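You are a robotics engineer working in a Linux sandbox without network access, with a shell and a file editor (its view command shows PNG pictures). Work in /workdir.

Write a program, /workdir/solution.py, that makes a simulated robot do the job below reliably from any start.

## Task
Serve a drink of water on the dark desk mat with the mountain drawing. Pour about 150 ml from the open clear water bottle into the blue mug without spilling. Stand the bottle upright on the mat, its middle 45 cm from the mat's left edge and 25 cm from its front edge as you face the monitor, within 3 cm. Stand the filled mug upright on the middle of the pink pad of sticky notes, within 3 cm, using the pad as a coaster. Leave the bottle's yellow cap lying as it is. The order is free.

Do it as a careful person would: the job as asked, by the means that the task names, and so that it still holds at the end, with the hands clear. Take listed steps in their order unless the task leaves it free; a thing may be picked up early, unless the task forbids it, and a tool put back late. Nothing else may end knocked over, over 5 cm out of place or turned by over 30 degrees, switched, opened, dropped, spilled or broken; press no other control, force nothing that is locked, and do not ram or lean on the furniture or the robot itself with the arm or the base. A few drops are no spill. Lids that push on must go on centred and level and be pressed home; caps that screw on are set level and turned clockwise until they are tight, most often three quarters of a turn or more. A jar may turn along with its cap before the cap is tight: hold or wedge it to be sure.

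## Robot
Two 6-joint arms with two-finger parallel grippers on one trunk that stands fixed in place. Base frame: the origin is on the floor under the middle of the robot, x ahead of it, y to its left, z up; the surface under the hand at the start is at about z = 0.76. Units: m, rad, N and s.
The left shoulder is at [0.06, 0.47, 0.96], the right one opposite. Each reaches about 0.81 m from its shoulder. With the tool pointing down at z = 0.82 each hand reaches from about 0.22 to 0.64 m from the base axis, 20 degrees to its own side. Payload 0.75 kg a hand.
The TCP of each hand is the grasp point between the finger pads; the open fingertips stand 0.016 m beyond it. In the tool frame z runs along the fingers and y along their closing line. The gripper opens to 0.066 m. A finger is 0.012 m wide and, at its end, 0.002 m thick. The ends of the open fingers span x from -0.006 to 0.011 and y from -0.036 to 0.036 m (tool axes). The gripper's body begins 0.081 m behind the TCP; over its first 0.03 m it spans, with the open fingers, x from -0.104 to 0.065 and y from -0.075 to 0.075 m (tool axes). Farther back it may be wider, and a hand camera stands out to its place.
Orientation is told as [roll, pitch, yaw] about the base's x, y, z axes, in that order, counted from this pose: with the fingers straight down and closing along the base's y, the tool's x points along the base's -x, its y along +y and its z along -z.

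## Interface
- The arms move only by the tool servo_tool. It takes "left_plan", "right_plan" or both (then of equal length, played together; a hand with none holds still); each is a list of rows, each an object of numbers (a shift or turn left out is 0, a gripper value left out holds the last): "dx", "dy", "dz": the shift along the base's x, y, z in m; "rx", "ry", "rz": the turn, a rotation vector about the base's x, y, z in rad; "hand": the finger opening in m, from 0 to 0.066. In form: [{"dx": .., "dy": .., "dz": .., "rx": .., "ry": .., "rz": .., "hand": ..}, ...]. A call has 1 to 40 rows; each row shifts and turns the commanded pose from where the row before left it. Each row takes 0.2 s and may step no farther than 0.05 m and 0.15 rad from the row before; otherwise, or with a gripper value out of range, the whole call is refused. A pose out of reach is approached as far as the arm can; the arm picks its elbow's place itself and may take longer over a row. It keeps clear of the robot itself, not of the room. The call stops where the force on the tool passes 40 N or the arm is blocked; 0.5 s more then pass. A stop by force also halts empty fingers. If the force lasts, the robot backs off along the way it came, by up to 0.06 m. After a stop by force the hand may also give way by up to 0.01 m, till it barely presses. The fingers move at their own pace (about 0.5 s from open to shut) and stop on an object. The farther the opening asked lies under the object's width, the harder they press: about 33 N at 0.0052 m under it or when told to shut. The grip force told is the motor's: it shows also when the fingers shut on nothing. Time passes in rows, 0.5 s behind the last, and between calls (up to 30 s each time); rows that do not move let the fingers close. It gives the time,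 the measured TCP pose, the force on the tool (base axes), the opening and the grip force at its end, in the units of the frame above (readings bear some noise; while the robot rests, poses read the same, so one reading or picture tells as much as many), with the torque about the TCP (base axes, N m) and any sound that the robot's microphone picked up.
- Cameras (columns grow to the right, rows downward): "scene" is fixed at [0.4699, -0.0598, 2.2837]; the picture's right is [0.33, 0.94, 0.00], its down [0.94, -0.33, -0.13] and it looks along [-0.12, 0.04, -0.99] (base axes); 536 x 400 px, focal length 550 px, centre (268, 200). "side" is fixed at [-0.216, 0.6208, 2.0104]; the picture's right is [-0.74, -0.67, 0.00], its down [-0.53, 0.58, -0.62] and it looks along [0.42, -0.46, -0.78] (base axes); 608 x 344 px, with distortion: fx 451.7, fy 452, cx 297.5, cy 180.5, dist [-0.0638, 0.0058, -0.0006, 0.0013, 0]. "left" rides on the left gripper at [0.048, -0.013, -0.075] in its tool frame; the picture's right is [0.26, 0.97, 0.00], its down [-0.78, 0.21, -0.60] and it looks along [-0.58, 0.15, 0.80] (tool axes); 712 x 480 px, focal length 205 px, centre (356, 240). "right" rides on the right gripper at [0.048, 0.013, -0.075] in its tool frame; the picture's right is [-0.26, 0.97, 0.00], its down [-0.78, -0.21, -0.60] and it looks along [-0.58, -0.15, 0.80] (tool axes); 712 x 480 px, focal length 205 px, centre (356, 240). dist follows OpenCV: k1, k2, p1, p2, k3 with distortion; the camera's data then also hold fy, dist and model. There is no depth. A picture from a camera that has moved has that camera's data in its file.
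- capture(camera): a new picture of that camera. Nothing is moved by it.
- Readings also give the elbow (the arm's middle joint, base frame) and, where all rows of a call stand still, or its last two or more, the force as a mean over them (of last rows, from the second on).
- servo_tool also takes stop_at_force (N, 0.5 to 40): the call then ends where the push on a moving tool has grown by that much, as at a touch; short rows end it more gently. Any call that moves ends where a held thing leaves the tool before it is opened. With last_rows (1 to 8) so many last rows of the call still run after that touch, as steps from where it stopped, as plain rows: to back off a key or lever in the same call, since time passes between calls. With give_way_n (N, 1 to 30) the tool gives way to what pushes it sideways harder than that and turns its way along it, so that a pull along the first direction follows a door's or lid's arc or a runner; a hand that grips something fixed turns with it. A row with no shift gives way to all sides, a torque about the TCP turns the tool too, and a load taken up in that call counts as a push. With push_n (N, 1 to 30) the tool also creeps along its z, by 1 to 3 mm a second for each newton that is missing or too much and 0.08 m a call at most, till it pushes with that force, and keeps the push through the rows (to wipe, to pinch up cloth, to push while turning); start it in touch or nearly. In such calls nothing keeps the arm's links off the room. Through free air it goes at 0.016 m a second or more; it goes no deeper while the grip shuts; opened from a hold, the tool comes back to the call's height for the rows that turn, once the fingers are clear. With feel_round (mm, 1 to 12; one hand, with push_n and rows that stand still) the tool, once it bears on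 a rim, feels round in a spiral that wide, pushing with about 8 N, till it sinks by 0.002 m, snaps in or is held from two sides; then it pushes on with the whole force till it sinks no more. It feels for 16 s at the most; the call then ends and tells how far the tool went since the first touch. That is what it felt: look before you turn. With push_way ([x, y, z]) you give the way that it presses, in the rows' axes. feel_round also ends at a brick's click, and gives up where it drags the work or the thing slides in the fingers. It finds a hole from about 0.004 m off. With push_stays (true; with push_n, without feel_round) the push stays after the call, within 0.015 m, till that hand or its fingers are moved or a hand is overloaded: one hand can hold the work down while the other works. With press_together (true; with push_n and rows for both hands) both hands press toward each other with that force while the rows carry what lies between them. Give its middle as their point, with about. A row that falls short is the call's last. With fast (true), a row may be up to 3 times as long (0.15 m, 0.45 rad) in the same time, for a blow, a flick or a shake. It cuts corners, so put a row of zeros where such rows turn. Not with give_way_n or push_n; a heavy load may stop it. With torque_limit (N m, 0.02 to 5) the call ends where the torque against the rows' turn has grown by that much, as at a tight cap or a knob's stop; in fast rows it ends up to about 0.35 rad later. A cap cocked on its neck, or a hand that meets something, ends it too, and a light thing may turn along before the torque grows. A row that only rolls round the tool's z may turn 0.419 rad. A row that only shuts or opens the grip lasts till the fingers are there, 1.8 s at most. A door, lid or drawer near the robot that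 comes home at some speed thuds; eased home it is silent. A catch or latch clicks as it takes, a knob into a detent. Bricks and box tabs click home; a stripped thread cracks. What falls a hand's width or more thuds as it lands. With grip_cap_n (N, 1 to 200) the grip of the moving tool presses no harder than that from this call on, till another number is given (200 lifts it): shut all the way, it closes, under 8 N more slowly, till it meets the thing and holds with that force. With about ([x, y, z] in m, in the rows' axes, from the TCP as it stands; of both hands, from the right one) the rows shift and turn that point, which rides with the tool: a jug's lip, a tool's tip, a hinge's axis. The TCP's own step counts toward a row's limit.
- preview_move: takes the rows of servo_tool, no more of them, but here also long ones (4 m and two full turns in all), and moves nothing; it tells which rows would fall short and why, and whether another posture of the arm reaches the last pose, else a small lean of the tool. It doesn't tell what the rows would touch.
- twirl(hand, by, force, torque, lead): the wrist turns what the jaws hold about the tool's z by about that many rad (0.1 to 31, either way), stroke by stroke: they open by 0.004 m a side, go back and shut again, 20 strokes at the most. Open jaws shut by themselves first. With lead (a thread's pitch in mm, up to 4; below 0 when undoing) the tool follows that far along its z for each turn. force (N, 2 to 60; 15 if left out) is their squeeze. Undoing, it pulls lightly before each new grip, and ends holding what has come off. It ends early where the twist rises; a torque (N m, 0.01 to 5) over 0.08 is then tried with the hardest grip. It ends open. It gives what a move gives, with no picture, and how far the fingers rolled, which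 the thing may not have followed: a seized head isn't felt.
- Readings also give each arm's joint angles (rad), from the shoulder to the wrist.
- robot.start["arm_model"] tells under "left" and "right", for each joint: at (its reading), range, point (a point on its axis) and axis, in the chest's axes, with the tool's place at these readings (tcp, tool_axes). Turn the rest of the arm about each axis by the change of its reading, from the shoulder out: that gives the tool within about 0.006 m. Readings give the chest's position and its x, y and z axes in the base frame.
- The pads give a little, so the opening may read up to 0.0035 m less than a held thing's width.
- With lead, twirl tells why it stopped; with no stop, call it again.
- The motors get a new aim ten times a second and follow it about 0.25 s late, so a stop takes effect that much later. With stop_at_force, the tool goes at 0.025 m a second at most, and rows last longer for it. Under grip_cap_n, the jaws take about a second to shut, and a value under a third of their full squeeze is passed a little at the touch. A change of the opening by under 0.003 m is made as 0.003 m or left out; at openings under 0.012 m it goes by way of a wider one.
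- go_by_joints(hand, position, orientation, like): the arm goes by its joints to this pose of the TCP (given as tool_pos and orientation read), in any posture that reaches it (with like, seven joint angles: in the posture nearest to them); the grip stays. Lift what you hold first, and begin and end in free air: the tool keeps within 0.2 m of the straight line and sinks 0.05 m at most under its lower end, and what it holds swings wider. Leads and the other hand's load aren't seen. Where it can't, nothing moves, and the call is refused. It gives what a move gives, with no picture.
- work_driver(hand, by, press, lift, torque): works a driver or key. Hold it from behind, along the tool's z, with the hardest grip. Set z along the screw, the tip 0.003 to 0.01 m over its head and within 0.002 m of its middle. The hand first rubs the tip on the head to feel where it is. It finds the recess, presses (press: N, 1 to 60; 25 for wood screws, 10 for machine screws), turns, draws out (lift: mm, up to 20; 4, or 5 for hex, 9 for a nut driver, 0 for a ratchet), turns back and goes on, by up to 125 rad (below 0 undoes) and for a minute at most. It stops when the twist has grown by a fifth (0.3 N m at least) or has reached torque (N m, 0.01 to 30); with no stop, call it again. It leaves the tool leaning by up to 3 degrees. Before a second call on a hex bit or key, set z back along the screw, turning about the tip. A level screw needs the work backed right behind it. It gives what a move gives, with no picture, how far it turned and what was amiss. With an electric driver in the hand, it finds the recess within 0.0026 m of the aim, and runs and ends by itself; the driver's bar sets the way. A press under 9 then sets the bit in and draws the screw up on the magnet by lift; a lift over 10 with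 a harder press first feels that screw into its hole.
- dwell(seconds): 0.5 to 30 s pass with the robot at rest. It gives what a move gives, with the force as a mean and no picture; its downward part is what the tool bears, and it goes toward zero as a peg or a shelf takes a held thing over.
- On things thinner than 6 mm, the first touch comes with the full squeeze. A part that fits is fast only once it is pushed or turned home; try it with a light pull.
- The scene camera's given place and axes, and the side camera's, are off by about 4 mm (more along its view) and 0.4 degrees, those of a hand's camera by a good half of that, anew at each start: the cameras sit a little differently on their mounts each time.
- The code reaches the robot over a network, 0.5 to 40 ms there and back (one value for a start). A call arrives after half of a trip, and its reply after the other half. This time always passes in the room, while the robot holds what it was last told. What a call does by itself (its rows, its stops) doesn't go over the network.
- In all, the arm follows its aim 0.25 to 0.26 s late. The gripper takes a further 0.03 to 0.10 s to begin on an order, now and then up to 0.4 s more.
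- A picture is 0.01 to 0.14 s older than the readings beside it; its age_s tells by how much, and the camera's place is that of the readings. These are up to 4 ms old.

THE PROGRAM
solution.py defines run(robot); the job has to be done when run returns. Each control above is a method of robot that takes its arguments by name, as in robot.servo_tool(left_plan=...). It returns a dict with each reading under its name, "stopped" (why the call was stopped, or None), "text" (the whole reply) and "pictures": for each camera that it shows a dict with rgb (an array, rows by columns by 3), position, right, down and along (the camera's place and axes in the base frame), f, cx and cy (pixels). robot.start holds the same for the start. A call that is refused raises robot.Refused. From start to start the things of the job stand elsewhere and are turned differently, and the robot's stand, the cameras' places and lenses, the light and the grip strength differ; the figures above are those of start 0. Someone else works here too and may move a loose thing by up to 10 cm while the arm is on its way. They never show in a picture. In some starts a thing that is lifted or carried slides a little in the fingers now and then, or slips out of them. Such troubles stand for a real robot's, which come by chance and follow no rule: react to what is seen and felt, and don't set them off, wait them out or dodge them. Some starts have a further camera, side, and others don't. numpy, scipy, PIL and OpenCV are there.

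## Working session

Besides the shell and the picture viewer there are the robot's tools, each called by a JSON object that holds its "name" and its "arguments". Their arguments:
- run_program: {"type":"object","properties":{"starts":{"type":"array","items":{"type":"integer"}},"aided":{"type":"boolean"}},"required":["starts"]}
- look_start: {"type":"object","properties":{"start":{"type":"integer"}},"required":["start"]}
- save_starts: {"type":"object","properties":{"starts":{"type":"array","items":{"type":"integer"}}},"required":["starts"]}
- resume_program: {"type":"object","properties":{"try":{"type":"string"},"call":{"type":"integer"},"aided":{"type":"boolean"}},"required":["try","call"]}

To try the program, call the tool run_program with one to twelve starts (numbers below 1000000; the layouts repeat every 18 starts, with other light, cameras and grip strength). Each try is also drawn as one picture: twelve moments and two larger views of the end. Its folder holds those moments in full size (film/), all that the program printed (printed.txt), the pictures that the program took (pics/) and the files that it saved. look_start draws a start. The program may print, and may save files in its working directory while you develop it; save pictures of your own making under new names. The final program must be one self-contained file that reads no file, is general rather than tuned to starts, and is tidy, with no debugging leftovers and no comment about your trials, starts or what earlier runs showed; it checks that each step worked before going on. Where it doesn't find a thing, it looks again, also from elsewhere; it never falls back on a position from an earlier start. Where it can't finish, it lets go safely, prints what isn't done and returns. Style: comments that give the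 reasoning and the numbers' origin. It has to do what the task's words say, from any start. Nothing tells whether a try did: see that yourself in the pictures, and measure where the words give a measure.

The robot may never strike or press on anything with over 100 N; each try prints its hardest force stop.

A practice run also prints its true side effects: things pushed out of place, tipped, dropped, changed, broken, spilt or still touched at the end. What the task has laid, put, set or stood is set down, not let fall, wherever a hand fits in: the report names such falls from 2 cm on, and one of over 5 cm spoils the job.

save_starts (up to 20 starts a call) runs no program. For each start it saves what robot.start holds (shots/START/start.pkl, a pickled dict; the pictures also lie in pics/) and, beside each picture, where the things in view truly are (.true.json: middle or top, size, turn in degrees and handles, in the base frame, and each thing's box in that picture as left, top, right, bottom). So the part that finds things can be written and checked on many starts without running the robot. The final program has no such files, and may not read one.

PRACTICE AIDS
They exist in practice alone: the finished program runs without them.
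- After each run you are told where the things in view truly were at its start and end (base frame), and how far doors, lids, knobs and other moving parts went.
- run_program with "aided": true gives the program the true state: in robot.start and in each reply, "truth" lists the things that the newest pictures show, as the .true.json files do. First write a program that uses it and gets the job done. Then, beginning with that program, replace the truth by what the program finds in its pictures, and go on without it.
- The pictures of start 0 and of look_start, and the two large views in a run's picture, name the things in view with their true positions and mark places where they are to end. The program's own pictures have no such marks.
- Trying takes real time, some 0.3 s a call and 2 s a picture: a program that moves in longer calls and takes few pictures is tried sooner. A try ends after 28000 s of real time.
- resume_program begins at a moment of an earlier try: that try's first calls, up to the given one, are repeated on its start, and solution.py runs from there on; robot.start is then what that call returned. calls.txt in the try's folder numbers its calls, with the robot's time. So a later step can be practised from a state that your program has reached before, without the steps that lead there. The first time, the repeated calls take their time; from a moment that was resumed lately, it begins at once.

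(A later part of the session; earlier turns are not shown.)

View /workdir/v/a.png

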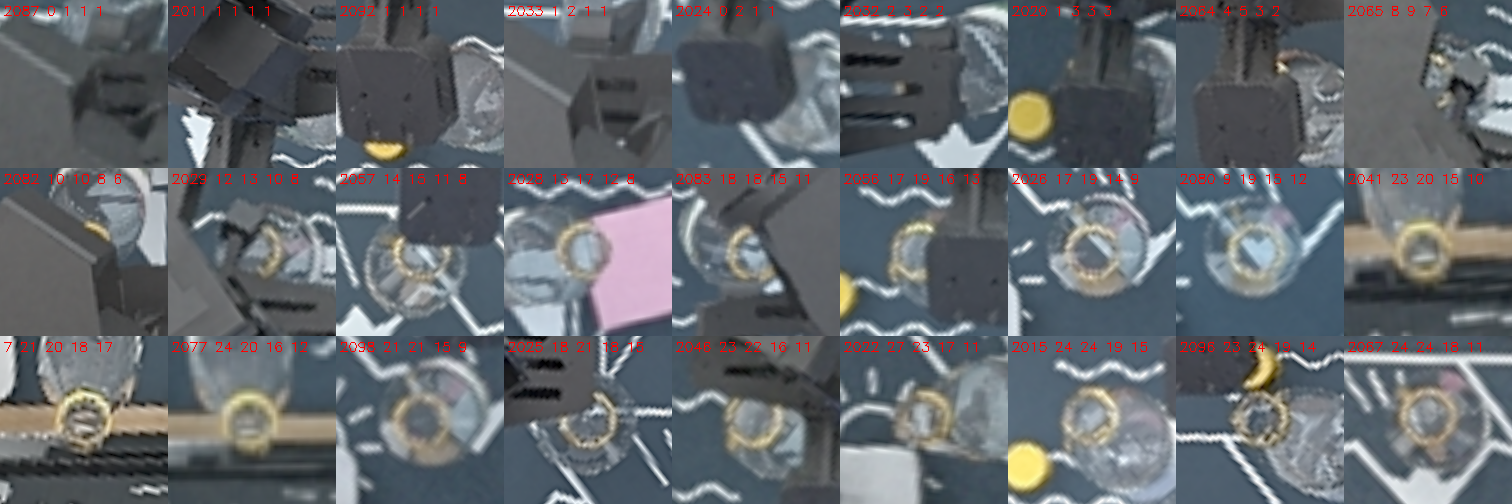

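```bash
cd /workdir; ls; wc -l src/* dev/trace.py; cat build.sh; cat src/p1_vision.py
```

```text
build.sh
dev
pics
runs
shots
solution.py
src
start0
summ.py
v
  539 src/p1_vision.py
  498 src/p2_plan.py
  698 src/p3_job.py
   87 dev/trace.py
 1822 total
#!/bin/sh
# build.sh [clean]
cd /workdir
cat src/p1_vision.py src/p2_plan.py src/p3_job.py > dev/lib.py
if [ "$1" = clean ]; then cp dev/lib.py solution.py; else cat dev/lib.py dev/trace.py > solution.py; fi
python -c "import ast,sys; ast.parse(open('solution.py').read())" && wc -l solution.py
"""Serve a drink of water on the desk mat.

The right hand takes the bottle from the side and pours by rolling its wrist, while the left
hand's camera watches the bottle's mouth and the water level. The mug is too wide for the
jaws, so it is carried by its wall, one finger inside.

The arms' readings are degrees and millimetres off. All places are therefore reckoned in a
map, the overhead picture of the mat, and a hand finds its true pose by matching its own
picture of the mat's drawing against that map.

Units are m and rad. A pose is a pair (TCP position, matrix whose columns are the tool axes).
"""
import copy
from contextlib import suppress
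from dataclasses import dataclass, replace
from operator import itemgetter

import cv2
import numpy as np
from scipy.optimize import least_squares
from scipy.spatial.transform import Rotation, Slerp

# ---------------------------------------------------------------------------------------------
# The things. Sizes were measured in calibrated pictures; heights count from a thing's foot.
# ---------------------------------------------------------------------------------------------
MAT_Z = 0.763                        # the desk at 0.76, plus 3 mm of mat
MAT_HALF = np.array([0.199, 0.449])  # half depth, half width
PAD_HALF, PAD_H = 0.038, 0.010
CAP_R, CAP_H = 0.016, 0.013
MUG_R, MUG_H = 0.039, 0.095
MUG_BORE, MUG_FLOOR = 0.0345, 0.007  # inner radius, height of the inner floor
HANDLE_OUT = 0.077                   # from the mug's axis to the outside of its handle
BOTTLE_R, BOTTLE_H = 0.032, 0.213
LABEL_LOW, LABEL_TOP = 0.0625, 0.1105  # the label, up to the green stripe along its top
LABEL_Z = 0.087
RING_R, RING_Z = 0.0148, 0.2005      # the yellow ring that the cap left on the neck
MOUTH_R = 0.012

# What the task asks for.
DRINK_ML = 150.0
BOTTLE_FROM_LEFT, BOTTLE_FROM_FRONT = 0.45, 0.25

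UP = np.array([0.0, 0.0, 1.0])
deg = np.radians


def heading(angle):
    """Level unit vector(s) at this angle from the base's x."""
    angle = np.asarray(angle, float)
    return np.stack([np.cos(angle), np.sin(angle), np.zeros_like(angle)], -1)


def bearing(vector):
    return np.arctan2(vector[..., 1], vector[..., 0])


def wrap(angle):
    return (angle + np.pi) % (2 * np.pi) - np.pi


def level_distance(a, b):
    return np.linalg.norm((np.asarray(a) - b)[..., :2], axis=-1)


def unit(vector):
    return vector / np.linalg.norm(vector, axis=-1, keepdims=True)


def turn(rotvec):
    return Rotation.from_rotvec(rotvec).as_matrix()


def turn_between(old, new):
    return Rotation.from_matrix(new @ old.T).as_rotvec()


def grid(centre, half, z, cell):
    """Points on a level rectangle; the first index runs along x, the second along y."""
    half = np.broadcast_to(half, 2)
    x, y = (c + np.arange(-h, h + cell / 2, cell) for c, h in zip(centre[:2], half))
    return np.stack(np.broadcast_arrays(x[:, None], y[None, :], z), -1)


def climb(score, start, spread, rounds=14, count=240):
    """Maximise score(rows of parameters) by the cross-entropy method, which needs no smooth
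    slope and so suits scores read off pictures. Returns the best parameters and their score."""
    rng = np.random.default_rng(0)
    best = mean = np.asarray(start, float)
    cov = np.diag(np.square(spread))
    for _ in range(rounds):
        tries = np.vstack([best, rng.multivariate_normal(mean, cov, count, method="cholesky")])
        scores = score(tries)
        top = tries[np.argsort(-scores)[:count // 10]]
        best, mean, cov = top[0], top.mean(0), 0.3 * cov + 0.7 * np.cov(top.T)
    return best, float(scores.max())


# ---------------------------------------------------------------------------------------------
# Pictures
# ---------------------------------------------------------------------------------------------
class View:
    """A picture with its camera's pose, and the colour cues drawn from it."""

    def __init__(self, picture):
        self.pos = np.array(picture["position"], float)
        axes = np.array([picture["right"], picture["down"], picture["along"]], float).T
        self.axes = Rotation.from_matrix(axes).as_matrix()
        self.f = float(picture["f"])
        self.centre = np.array([picture["cx"], picture["cy"]]) - 0.5  # in pixel indices
        self.rgb = np.asarray(picture["rgb"], np.float32)
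        r, g, b = cv2.split(cv2.GaussianBlur(self.rgb, (0, 0), 0.6))
        # Cues are ratios, so that brightness drops out; the added 20 tames the grain in dark
        # parts. Each ramp runs from what the mat or the wood may show under a colour cast
        # up to what the thing itself shows.
        ramp = lambda value, low, high: np.clip((value - low) / (high - low), 0, 1)
        self.blue = ramp((b - (r + g) / 2) / (b + 20), 0.30, 0.42)
        self.pink = ramp((np.minimum(r, b) - g) / (g + 20), 0.04, 0.12)
        self.green = ramp((g - np.maximum(r, b)) / (g + 20), 0.0, 0.20)
        self.yellow = ramp((np.minimum(r, g) - b) / (r + 20), -0.05, 0.50)
        self.warm = np.clip((r - b) / (r + b + 20) / 0.25, -1, 1)  # wood +, mat -
        self.red = np.log(r + 20)  # in red, white stands out against both the mat and the mug
        self.tones = np.log(cv2.merge([r, g, b]) + 10)

    def placed(self, pos, axes):
        other = copy.copy(self)
        other.pos, other.axes = pos, axes
        return other

    def moved(self, shift, rotation):
        return self.placed(self.pos + shift, rotation @ self.axes)

    def project(self, points):
        local = (points - self.pos) @ self.axes
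        return local[..., :2] / np.maximum(local[..., 2:], 1e-4) * self.f + self.centre

    def on_level(self, pixels, z):
        """Where the rays through these pixels come down to height z."""
        flat = (pixels - self.centre) / self.f
        rays = np.concatenate([flat, np.ones_like(flat[..., :1])], -1) @ self.axes.T
        return self.pos + rays * (z - self.pos[2]) / np.minimum(rays[..., 2:], -1e-3)

    def sees(self, points, border=2):
        pixels = self.project(points)
        size = np.array(self.rgb.shape[1::-1]) - 1
        return np.all((pixels > border) & (pixels < size - border), -1)

    def read(self, image, points):
        """The image's values where these points show; the border's value beyond it."""
        pixels = np.clip(self.project(points), -10, 5000).astype(np.float32)
        values = cv2.remap(image, pixels.reshape(len(points), -1, 2), None, cv2.INTER_LINEAR,
                           borderMode=cv2.BORDER_REPLICATE)
        return values.reshape(points.shape[:-1] + image.shape[2:])

    def excess(self, cue):
        """A measure for rows of points: how much more of the cue shows at on than at off."""
        return lambda on, off: self.read(cue, on).mean(1) - self.read(cue, off).mean(1)

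    def contrast(self, on, off):
        """A measure for edges against any background: how unlike in colour the pairs of points
        are. The root makes many weak steps count for more than a few strong ones."""
        steps = self.read(self.tones, on) - self.read(self.tones, off)
        return np.sqrt(np.linalg.norm(steps, axis=-1)).mean(1)


def outline(half, inset, count):
    """Points along a rectangle's four sides, this far inside, short of the corners."""
    hx, hy = np.broadcast_to(half, 2)
    run, zero = np.linspace(-0.9, 0.9, count), np.zeros(count)
    sides = [(run * hx, zero + s * (hy - inset)) for s in (1, -1)]
    sides += [(zero + s * (hx - inset), run * hy) for s in (1, -1)]
    return np.vstack([np.stack([x, y, zero], -1) for x, y in sides])


def laid_out(points, tries, z):
    """Flat points shifted and turned by each row (x, y, yaw) of tries."""
    x, y, yaw = tries.T[:, :, None]
    return np.stack(np.broadcast_arrays(x + points[:, 0] * np.cos(yaw) - points[:, 1] * np.sin(yaw),
                                        y + points[:, 0] * np.sin(yaw) + points[:, 1] * np.cos(yaw),
                                        z), -1)


def find_mat(view):
    """Find the rectangle of the mat's size that is dark blue inside and has wood along its
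    edges; edges that are hidden just do not count. The mat's known size also tells the camera's
    true height. Returns the mat's middle and yaw and the error of that height, or None."""
    cell = 0.004
    points = grid((0.4, 0.0), (0.5, 1.0), MAT_Z, cell)
    warm = view.read(view.warm, points) * view.sees(points)
    size = lambda grow: tuple(int(n) | 1 for n in (2 * (MAT_HALF + grow) / cell)[::-1])
    total = lambda grow: cv2.boxFilter(warm, -1, size(grow), normalize=False,
                                       borderType=cv2.BORDER_CONSTANT)
    rough = total(0.012) - 2 * total(0.0) + 0.9 * total(-0.012)
    start = points[np.unravel_index(rough.argmax(), rough.shape)]

    def score(tries):
        z = MAT_Z - tries[:, 3:]  # a higher camera sees what a lower mat would show
        inner, outer = (laid_out(outline(MAT_HALF, inset, 60), tries[:, :3], z)
                        for inset in (0.002, -0.002))
        step = view.read(view.red, outer) - view.read(view.red, inner)
        woody = view.read(view.warm, outer) > view.read(view.warm, inner) + 0.3
        return np.mean(step * woody * view.sees(outer), 1) - 0.005 * (tries[:, 3] / 0.02) ** 2

    best, quality = climb(score, (*start[:2], 0, 0), (0.008, 0.008, 0.015, 0.015), 20, 400)
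    return (np.array([best[0], best[1], MAT_Z]), best[2], best[3]) if quality > 0.15 else None


class MatMap:
    """The overhead picture of the mat, laid flat, against which hand pictures are matched."""
    CELL = 0.002  # about one overhead pixel
    HALF = 12     # patches are 5 cm wide, which takes in a tree or two waves

    def __init__(self, view, middle):
        self.points = grid(middle, MAT_HALF, MAT_Z, self.CELL)
        self.image = self.flatten(view)
        seen, n = view.sees(self.points), self.HALF
        rows, columns = (range(n, size - n, 10) for size in self.image.shape)
        self.patches = [(i, j) for i in rows for j in columns
                        if seen[i - n:i + n + 1, j - n:j + n + 1].all()
                        and self.image[i - n:i + n + 1, j - n:j + n + 1].std() > 10]

    def flatten(self, view):
        return cv2.GaussianBlur(view.read(view.rgb, self.points)[..., 1], (0, 0), 0.8)

    def correlate(self, view, reach):
        """Middles of the patches in view, and how well each fits when slid up to reach cells."""
        flat = np.pad(self.flatten(view), reach, mode="edge")
        n, middles, fits = self.HALF, [], []
        for i, j in self.patches:
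            ray = self.points[i, j] - view.pos
            smear = ray @ ray / abs(ray[2]) / view.f  # a pixel's length on the mat
            if smear < 0.012 and view.sees(self.points[i, j], 6):
                middles.append(self.points[i, j])
                fits.append(cv2.matchTemplate(
                    flat[i - n:i + n + 1 + 2 * reach, j - n:j + n + 1 + 2 * reach],
                    self.image[i - n:i + n + 1, j - n:j + n + 1], cv2.TM_CCOEFF_NORMED))
        return np.array(middles), np.nan_to_num(np.array(fits))

    def rough_turn(self, view, span):
        """The turn of the camera, within span degrees, that makes the most patches fit. All
        patches vote together because the waves and trees look alike one by one."""
        reach = 36
        middles, fits = self.correlate(view, reach)
        if len(middles) == 0:
            return np.zeros(3)
        fits = np.array([cv2.dilate(np.clip(fit, 0, 1) ** 3, np.ones((5, 5))) for fit in fits])
        steps = deg(np.arange(-span, span + 1.0))
        turns = np.stack(np.meshgrid(steps, steps, steps), -1).reshape(-1, 3)
        rays = (middles - view.pos) @ turn(turns)
        landed = view.pos + rays * (MAT_Z - view.pos[2]) / np.minimum(rays[..., 2:], -1e-3)
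        slid = np.clip(np.round((landed - middles)[..., :2] / self.CELL) + reach, 0, 2 * reach)
        slid = slid.astype(int)
        return turns[fits[np.arange(len(middles)), slid[..., 0], slid[..., 1]].sum(1).argmax()]

    def matches(self, view, reach):
        """Map points, the pixels where they show, and 2 x 2 weights from the sharpness of each
        match: a patch with one straight line says nothing about sliding along it."""
        points, found, weights = [], [], []
        for middle, fit in zip(*self.correlate(view, reach)):
            i, j = np.unravel_index(fit.argmax(), fit.shape)
            if fit[i, j] < 0.75 or not (0 < i < 2 * reach and 0 < j < 2 * reach):
                continue
            n = fit[i - 1:i + 2, j - 1:j + 2].astype(float)
            slope = np.array([n[2, 1] - n[0, 1], n[1, 2] - n[1, 0]]) / 2
            mixed = (n[2, 2] + n[0, 0] - n[0, 2] - n[2, 0]) / 4
            bend = -np.array([[n[2, 1] + n[0, 1] - 2 * n[1, 1], mixed],
                              [mixed, n[1, 2] + n[1, 0] - 2 * n[1, 1]]])
            sharp, ways = np.linalg.eigh(bend)
            sharp = np.maximum(sharp, 1e-3)
            slide = np.array([i, j]) - reach + np.clip(ways @ (ways.T @ slope / sharp), -1, 1)
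            points.append(middle)
            found.append(middle + np.r_[slide * self.CELL, 0])
            weights.append((ways * np.sqrt(sharp / 0.1)).T)
        return np.array(points), view.project(np.reshape(found, (-1, 3))), np.array(weights)

    def locate(self, view, span):
        """The view with its camera's true pose, or None if too little of the drawing shows."""
        change = np.r_[0, 0, 0, self.rough_turn(view, span)]
        for reach in (8, 5, 3, 3):
            points, pixels, weights = self.matches(view.moved(change[:3], turn(change[3:])), reach)
            if len(points) < 20:
                return None

            def misfit(x):
                # Matches are good to 0.7 mm; the last terms keep a poor view from running off.
                off = (view.moved(x[:3], turn(x[3:])).on_level(pixels, MAT_Z) - points)[:, :2]
                return np.r_[np.einsum("nij,nj->ni", weights, off).ravel() / 0.0007,
                             x[:3] / 0.02, x[3:] / 0.1]

            result = least_squares(misfit, change, loss="cauchy", x_scale=0.01)
            change = result.x
        agreeing = np.sum(np.linalg.norm(result.fun[:-6].reshape(-1, 2), axis=1) < 2)
        return view.moved(change[:3], turn(change[3:])) if agreeing >= 20 else None


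# ---------------------------------------------------------------------------------------------
# Finding the things. Each finder searches a rectangle (centre, half sizes) in any view and
# returns a foot point with a quality, for the caller to judge.
# ---------------------------------------------------------------------------------------------
CELL = 0.002


def ring_mean(image, inner, outer):
    """At each cell of a flat image, its mean between these radii around that cell."""
    n = int(outer / CELL) + 1
    radius = np.hypot(*np.mgrid[-n:n + 1, -n:n + 1]) * CELL
    kernel = np.clip(np.minimum(radius - inner, outer - radius) / CELL + 0.5, 0, 1)
    return cv2.filter2D(image, -1, (kernel / kernel.sum()).astype(np.float32),
                        borderType=cv2.BORDER_REPLICATE)


def flat_cue(view, cue, centre, half, height):
    """A cue laid flat at this height over the mat, 6 cm beyond the rectangle all round."""
    points = grid(centre, np.asarray(half) + 0.06, MAT_Z + height, CELL)
    return view.read(cue, points) * view.sees(points).astype(np.float32)


def peak(score, centre, half):
    """The best place within the rectangle of a score made from flat cues."""
    points = grid(centre, np.asarray(half) + 0.06, MAT_Z, CELL)
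    score = np.where(np.all(np.abs(points - centre)[..., :2] <= half, -1), score, -np.inf)
    return points[np.unravel_index(score.argmax(), score.shape)], float(score.max())


def find_pad(view, centre, half):
    """The quality is the share of the pad's border that shows; with the mug on it, corners do."""
    pink = flat_cue(view, view.pink, centre, half, PAD_H)
    start, _ = peak(ring_mean(pink, -1, PAD_HALF * 1.3), centre, half)
    inside = grid((0, 0), PAD_HALF - 0.004, 0, 0.0068).reshape(-1, 3)

    def score(tries):
        share = lambda points: view.read(view.pink, laid_out(points, tries, MAT_Z + PAD_H)).mean(1)
        border = share(outline(PAD_HALF, 0.002, 14)) - share(outline(PAD_HALF, -0.003, 14))
        return (border + share(inside)) / 2

    best, quality = max((climb(score, (start[0], start[1], yaw), (0.01, 0.01, 0.3))
                         for yaw in deg([0, 30, 60])), key=itemgetter(1))
    return np.array([best[0], best[1], MAT_Z]), quality


def find_cap(view, centre, half):
    """A full yellow disc, unlike the ring on the bottle's neck."""
    yellow = flat_cue(view, view.yellow, centre, half, CAP_H)
    return peak(ring_mean(yellow, -1, CAP_R * 0.75) - ring_mean(yellow, 0.022, 0.028), centre, half)


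def find_bottle(view, centre, half):
    """The bottle is clear, so look for its yellow ring, at the height that it has when upright."""
    yellow = flat_cue(view, view.yellow, centre, half, RING_Z)
    inside = ring_mean(yellow, -1, 0.008)
    outside = ring_mean(yellow, RING_R + 0.005, RING_R + 0.009)
    ring = ring_mean(yellow, RING_R - 0.002, RING_R + 0.002)
    return peak(ring - (np.maximum(inside, outside) + outside) / 2, centre, half)


def find_mug(view, centre, half, base=0.0):
    """A white rim of the right size, with blue nearby; base is the height that it stands on."""
    red = flat_cue(view, view.red, centre, half, base + MUG_H)
    blue = flat_cue(view, view.blue, centre, half, base + MUG_H)
    rim = (ring_mean(red, MUG_R - 0.004, MUG_R - 0.001)
           - ring_mean(red, MUG_R + 0.002, MUG_R + 0.005))
    # Seen from straight above, the handle's 3 % of the surround is all the blue there is.
    near_blue = np.clip(ring_mean(blue, MUG_R, MUG_R + 0.025) / 0.03, 0, 1)
    # The inside is white, which tells the mug from the pad, as bright and of much the same size.
    coloured = blue + flat_cue(view, view.pink, centre, half, base + MUG_H) ** 2
    foot, quality = peak(rim * near_blue - ring_mean(coloured, -1, MUG_R - 0.01), centre, half)
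    return foot + base * UP, quality


def fit_rim(view, foot):
    """Refine the mug's foot from the outer edge of its white rim. The quality is the share of
    the rim where a clear step down from white lies within 1 mm of the fit."""
    top = foot + MUG_H * UP
    ways = heading(np.linspace(0, 2 * np.pi, 120, endpoint=False))
    for span in (0.006, 0.003, 0.002):
        radii = MUG_R + np.linspace(-span, span, 41)
        points = top + ways[:, None] * radii[:, None]
        red = view.read(view.red, points)
        drop = -np.gradient(cv2.blur(np.exp(red), (5, 1)), axis=1)
        edge = points[np.arange(len(ways)), drop.argmax(1), :2]
        result = least_squares(lambda xy: level_distance(edge, xy) - MUG_R, top[:2],
                               loss="cauchy", f_scale=0.0003, x_scale=0.001, gtol=None)
        top[:2] = result.x
    clear = red[:, :20].max(1) - red[:, 21:].min(1) > 0.2
    return top - MUG_H * UP, float(np.mean(clear & (np.abs(result.fun) < 0.001)))


def find_handle(view, foot):
    """The bearing of the mug's handle. Parts that would show against the mug's own body say
    nothing, so a handle hidden behind it wins by all other bearings showing no blue."""
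    angles = deg(np.arange(0, 360, 3))
    arc = deg(np.linspace(-65, 65, 15))  # the handle is a half loop, from 25 to 85 mm high
    out, height = MUG_R + 0.032 * np.cos(arc), 0.055 + 0.027 * np.sin(arc)
    points = foot + heading(angles)[:, None] * out[:, None] + height[:, None] * UP
    pixels = view.project(points)
    off_axis = np.min([level_distance(view.on_level(pixels, foot[2] + z), foot)
                       for z in np.linspace(0, MUG_H, 20)], 0)
    telling = (off_axis > MUG_R + 0.003) & view.sees(points)
    votes = np.sum((view.read(view.blue, points) - 0.3) * telling, 1)
    return angles[np.argmax(sum(np.roll(votes, k) for k in range(-2, 3)))]


# ---------------------------------------------------------------------------------------------
# Close looks with the hands' cameras. A thing's pose is here a pair (foot, axis).
# ---------------------------------------------------------------------------------------------
def mount_error(views):
    """How far a hand's camera sits from its told place. The views, placed in the tool frame,
    show the open fingers, whose outline is known; 2 mm matter when the bottle has 1.5 to spare."""
    edges = np.array([[(-0.0027, 0.0331, 0.0075), (-0.0200, 0.0378, -0.0395)],   # along the pad
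                      [(0.0105, 0.0377, 0.0085), (0.0161, 0.0520, -0.0215)]])    # along the back
    points = np.vstack([np.linspace(*edge, 30) for edge in edges])
    across = np.repeat([(0, -0.0005, 0), (0.0004, 0.0003, 0)], 30, axis=0)
    points, across = (np.vstack([part, part * [1, -1, 1]]) for part in (points, across))

    def score(shifts):
        at = points - shifts[:, None]
        contrast = np.mean([view.contrast(at + across, at - across) for view in views], 0)
        return contrast - 0.004 * np.sum((shifts / 0.002) ** 2, 1)

    return climb(score, np.zeros(3), np.full(3, 0.002))[0]


def on_thing(view, thing, angle, radius, height):
    """Points in cylinder coordinates about a thing's axis; angle 0 faces the camera."""
    foot, axis = thing
    side = unit(np.cross(axis, view.pos - foot))
    angle, radius, height = (v.reshape(-1, 1) for v in np.broadcast_arrays(angle, radius, height))
    outward = np.cos(angle) * np.cross(side, axis) + np.sin(angle) * side
    return foot + radius * outward + height * axis


def fit_marks(measure, thing, on, off, shift, tilt=0.0, pivot_height=0.0):
    """Shift and tilt a thing, by about the given amounts, until its points on and off give the
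    highest measure. Returns its pose and that measure."""
    foot, axis = thing
    pivot = foot + pivot_height * axis
    hinges = np.linalg.svd(axis[None])[2][1:]
    spread = np.array([shift, shift, shift, tilt, tilt]) + 1e-6

    def score(tries):
        turned = turn(tries[:, 3:] @ hinges).transpose(0, 2, 1)
        placed = (pivot + tries[:, None, :3] + (points - pivot) @ turned for points in (on, off))
        return measure(*placed) - 0.002 * np.sum((tries / spread) ** 2, 1)

    best, quality = climb(score, np.zeros(5), spread, 16, 400)
    rotation = turn(best[3:] @ hinges)
    return (pivot + best[:3] + rotation @ (foot - pivot), rotation @ axis), quality


def flank_angle(view, thing, radius):
    """How far round from the camera a thing's wall turns out of sight."""
    distance = np.linalg.norm(np.cross(view.pos - thing[0], thing[1]))
    return np.arccos(min(radius / distance, 0.9))


def fit_label(view, bottle, shift):
    """Shift the bottle to where its label shows: sharp edges, a green stripe along the top and
    the bottom, and no green beyond. The print in between differs from side to side."""
    flank = flank_angle(view, bottle, BOTTLE_R)
    around = np.linspace(-0.9, 0.9, 24) * flank
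    upward = np.linspace(LABEL_LOW + 0.001, 0.076, 12)  # the fingers cover the flanks above
    low, top, flanks = np.split(np.arange(72), 3)

    def border(inset):
        ends = [[LABEL_LOW + inset], [LABEL_TOP - inset / 2]]
        return np.vstack([on_thing(view, bottle, around, BOTTLE_R, ends),
                          on_thing(view, bottle, [[-flank], [flank]], BOTTLE_R - inset, upward)])

    def measure(on, off):
        green = lambda points: view.read(view.green, points).mean(1)
        stripes = (green(on[:, low]) + green(off[:, top])) / 2
        return view.contrast(on, off[:, :72]) + stripes - 1.5 * green(off[:, 72:])

    for step, share in ((0.0017, 1.0), (0.0012, 0.5), (0.0006, 0.2)):
        off = border(-step)
        beyond = off[low], off[flanks], border(-0.004), border(-0.008)
        bottle, quality = fit_marks(measure, bottle, border(step), np.vstack([off, *beyond]),
                                    shift * share)
    return bottle, quality


def fit_ring(view, bottle, shift, tilt):
    """Shift the bottle, or swing it about its label, to where its yellow ring shows. The near
    side counts more, as the neck veils the far one."""
    around = np.r_[np.linspace(-np.pi, np.pi, 20, endpoint=False), np.linspace(-1.5, 1.5, 20)]
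    on = on_thing(view, bottle, around, RING_R, RING_Z)
    off = on_thing(view, bottle, around, RING_R + np.array([[-0.005], [0.004]]), RING_Z)
    return fit_marks(view.excess(view.yellow), bottle, on, off, shift, tilt, LABEL_Z)


def fit_bottle(view, bottle, shift):
    """The bottle's pose from the right hand, and the quality. The label gives the place, but
    is too short to tell the tilt; the ring, 11 cm higher, does that."""
    bottle, quality = max((fit_label(view, bottle, share * shift) for share in (0.5, 1)),
                          key=itemgetter(1))
    for tilt in (0.1, 0.03):
        swung, ring_quality = fit_ring(view, bottle, 0.0, tilt)
        if ring_quality > 0.04:
            bottle, quality = fit_label(view, swung, 0.002)
    return bottle, quality + ring_quality


def fit_mug(view, mug, shift):
    """The pose of a held mug, from its white rim and its blue outline, and the quality."""
    def marks(step):
        flank, radius = flank_angle(view, mug, MUG_R), MUG_R - step
        return np.vstack([
            on_thing(view, mug, np.linspace(0, 2 * np.pi, 80, endpoint=False), radius, MUG_H),
            on_thing(view, mug, [[-flank], [flank]], radius, np.linspace(0.005, 0.085, 20)),
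            on_thing(view, mug, np.linspace(-flank, flank, 20), radius, step + 0.001)])

    def measure(on, off):
        return (view.excess(view.red)(on[:, :80], off[:, :80])
                + view.excess(view.blue)(on[:, 80:], off[:, 80:]))

    for step, share in ((0.003, 1.0), (0.0016, 0.5), (0.0008, 0.25)):
        mug, quality = fit_marks(measure, mug, marks(step), marks(-step), shift * share,
                                 0.08 * share, 0.07)
    return mug, quality


def water_in_mug(view, foot):
    """Millilitres in the mug, or None while no water line shows. Water tints the white wall
    behind it blue-green by about 7 %, so the far wall is unrolled and searched for a level
    step in tint. The median around the wall ignores the stream and the bottle's mouth."""
    cell, band = 0.0005, 10
    heights = np.arange(MUG_FLOOR - 0.004, MUG_H, cell)
    ways = heading(bearing(foot - view.pos) + deg(np.arange(-70, 71, 2)))
    wall = foot + ways * MUG_BORE + heights[:, None, None] * UP
    at_rim = view.on_level(view.project(wall), foot[2] + MUG_H)
    in_sight = (level_distance(at_rim, foot) < MUG_BORE - 0.001) | (heights[:, None] > MUG_H - 0.01)
    r, g, b = cv2.split(cv2.blur(view.read(view.rgb, wall), (3, 1)) + 5)
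    total = np.cumsum(np.log((g + b) / 2 / r), 0)
    steps = (2 * total[band:-band] - total[:-2 * band] - total[2 * band:]) / band
    steps = np.array([np.median(row[seen]) if seen.sum() > 15 else 0.0
                      for row, seen in zip(steps, in_sight[:-2 * band])])
    best = steps.argmax()
    depth = heights[best + band] + cell / 2 - MUG_FLOOR
    # Grain and shading make steps of up to 1.4 %; the line makes 2.8 % or more.
    return np.pi * MUG_BORE ** 2 * depth * 1e6 if steps[best] > 0.021 else None
```

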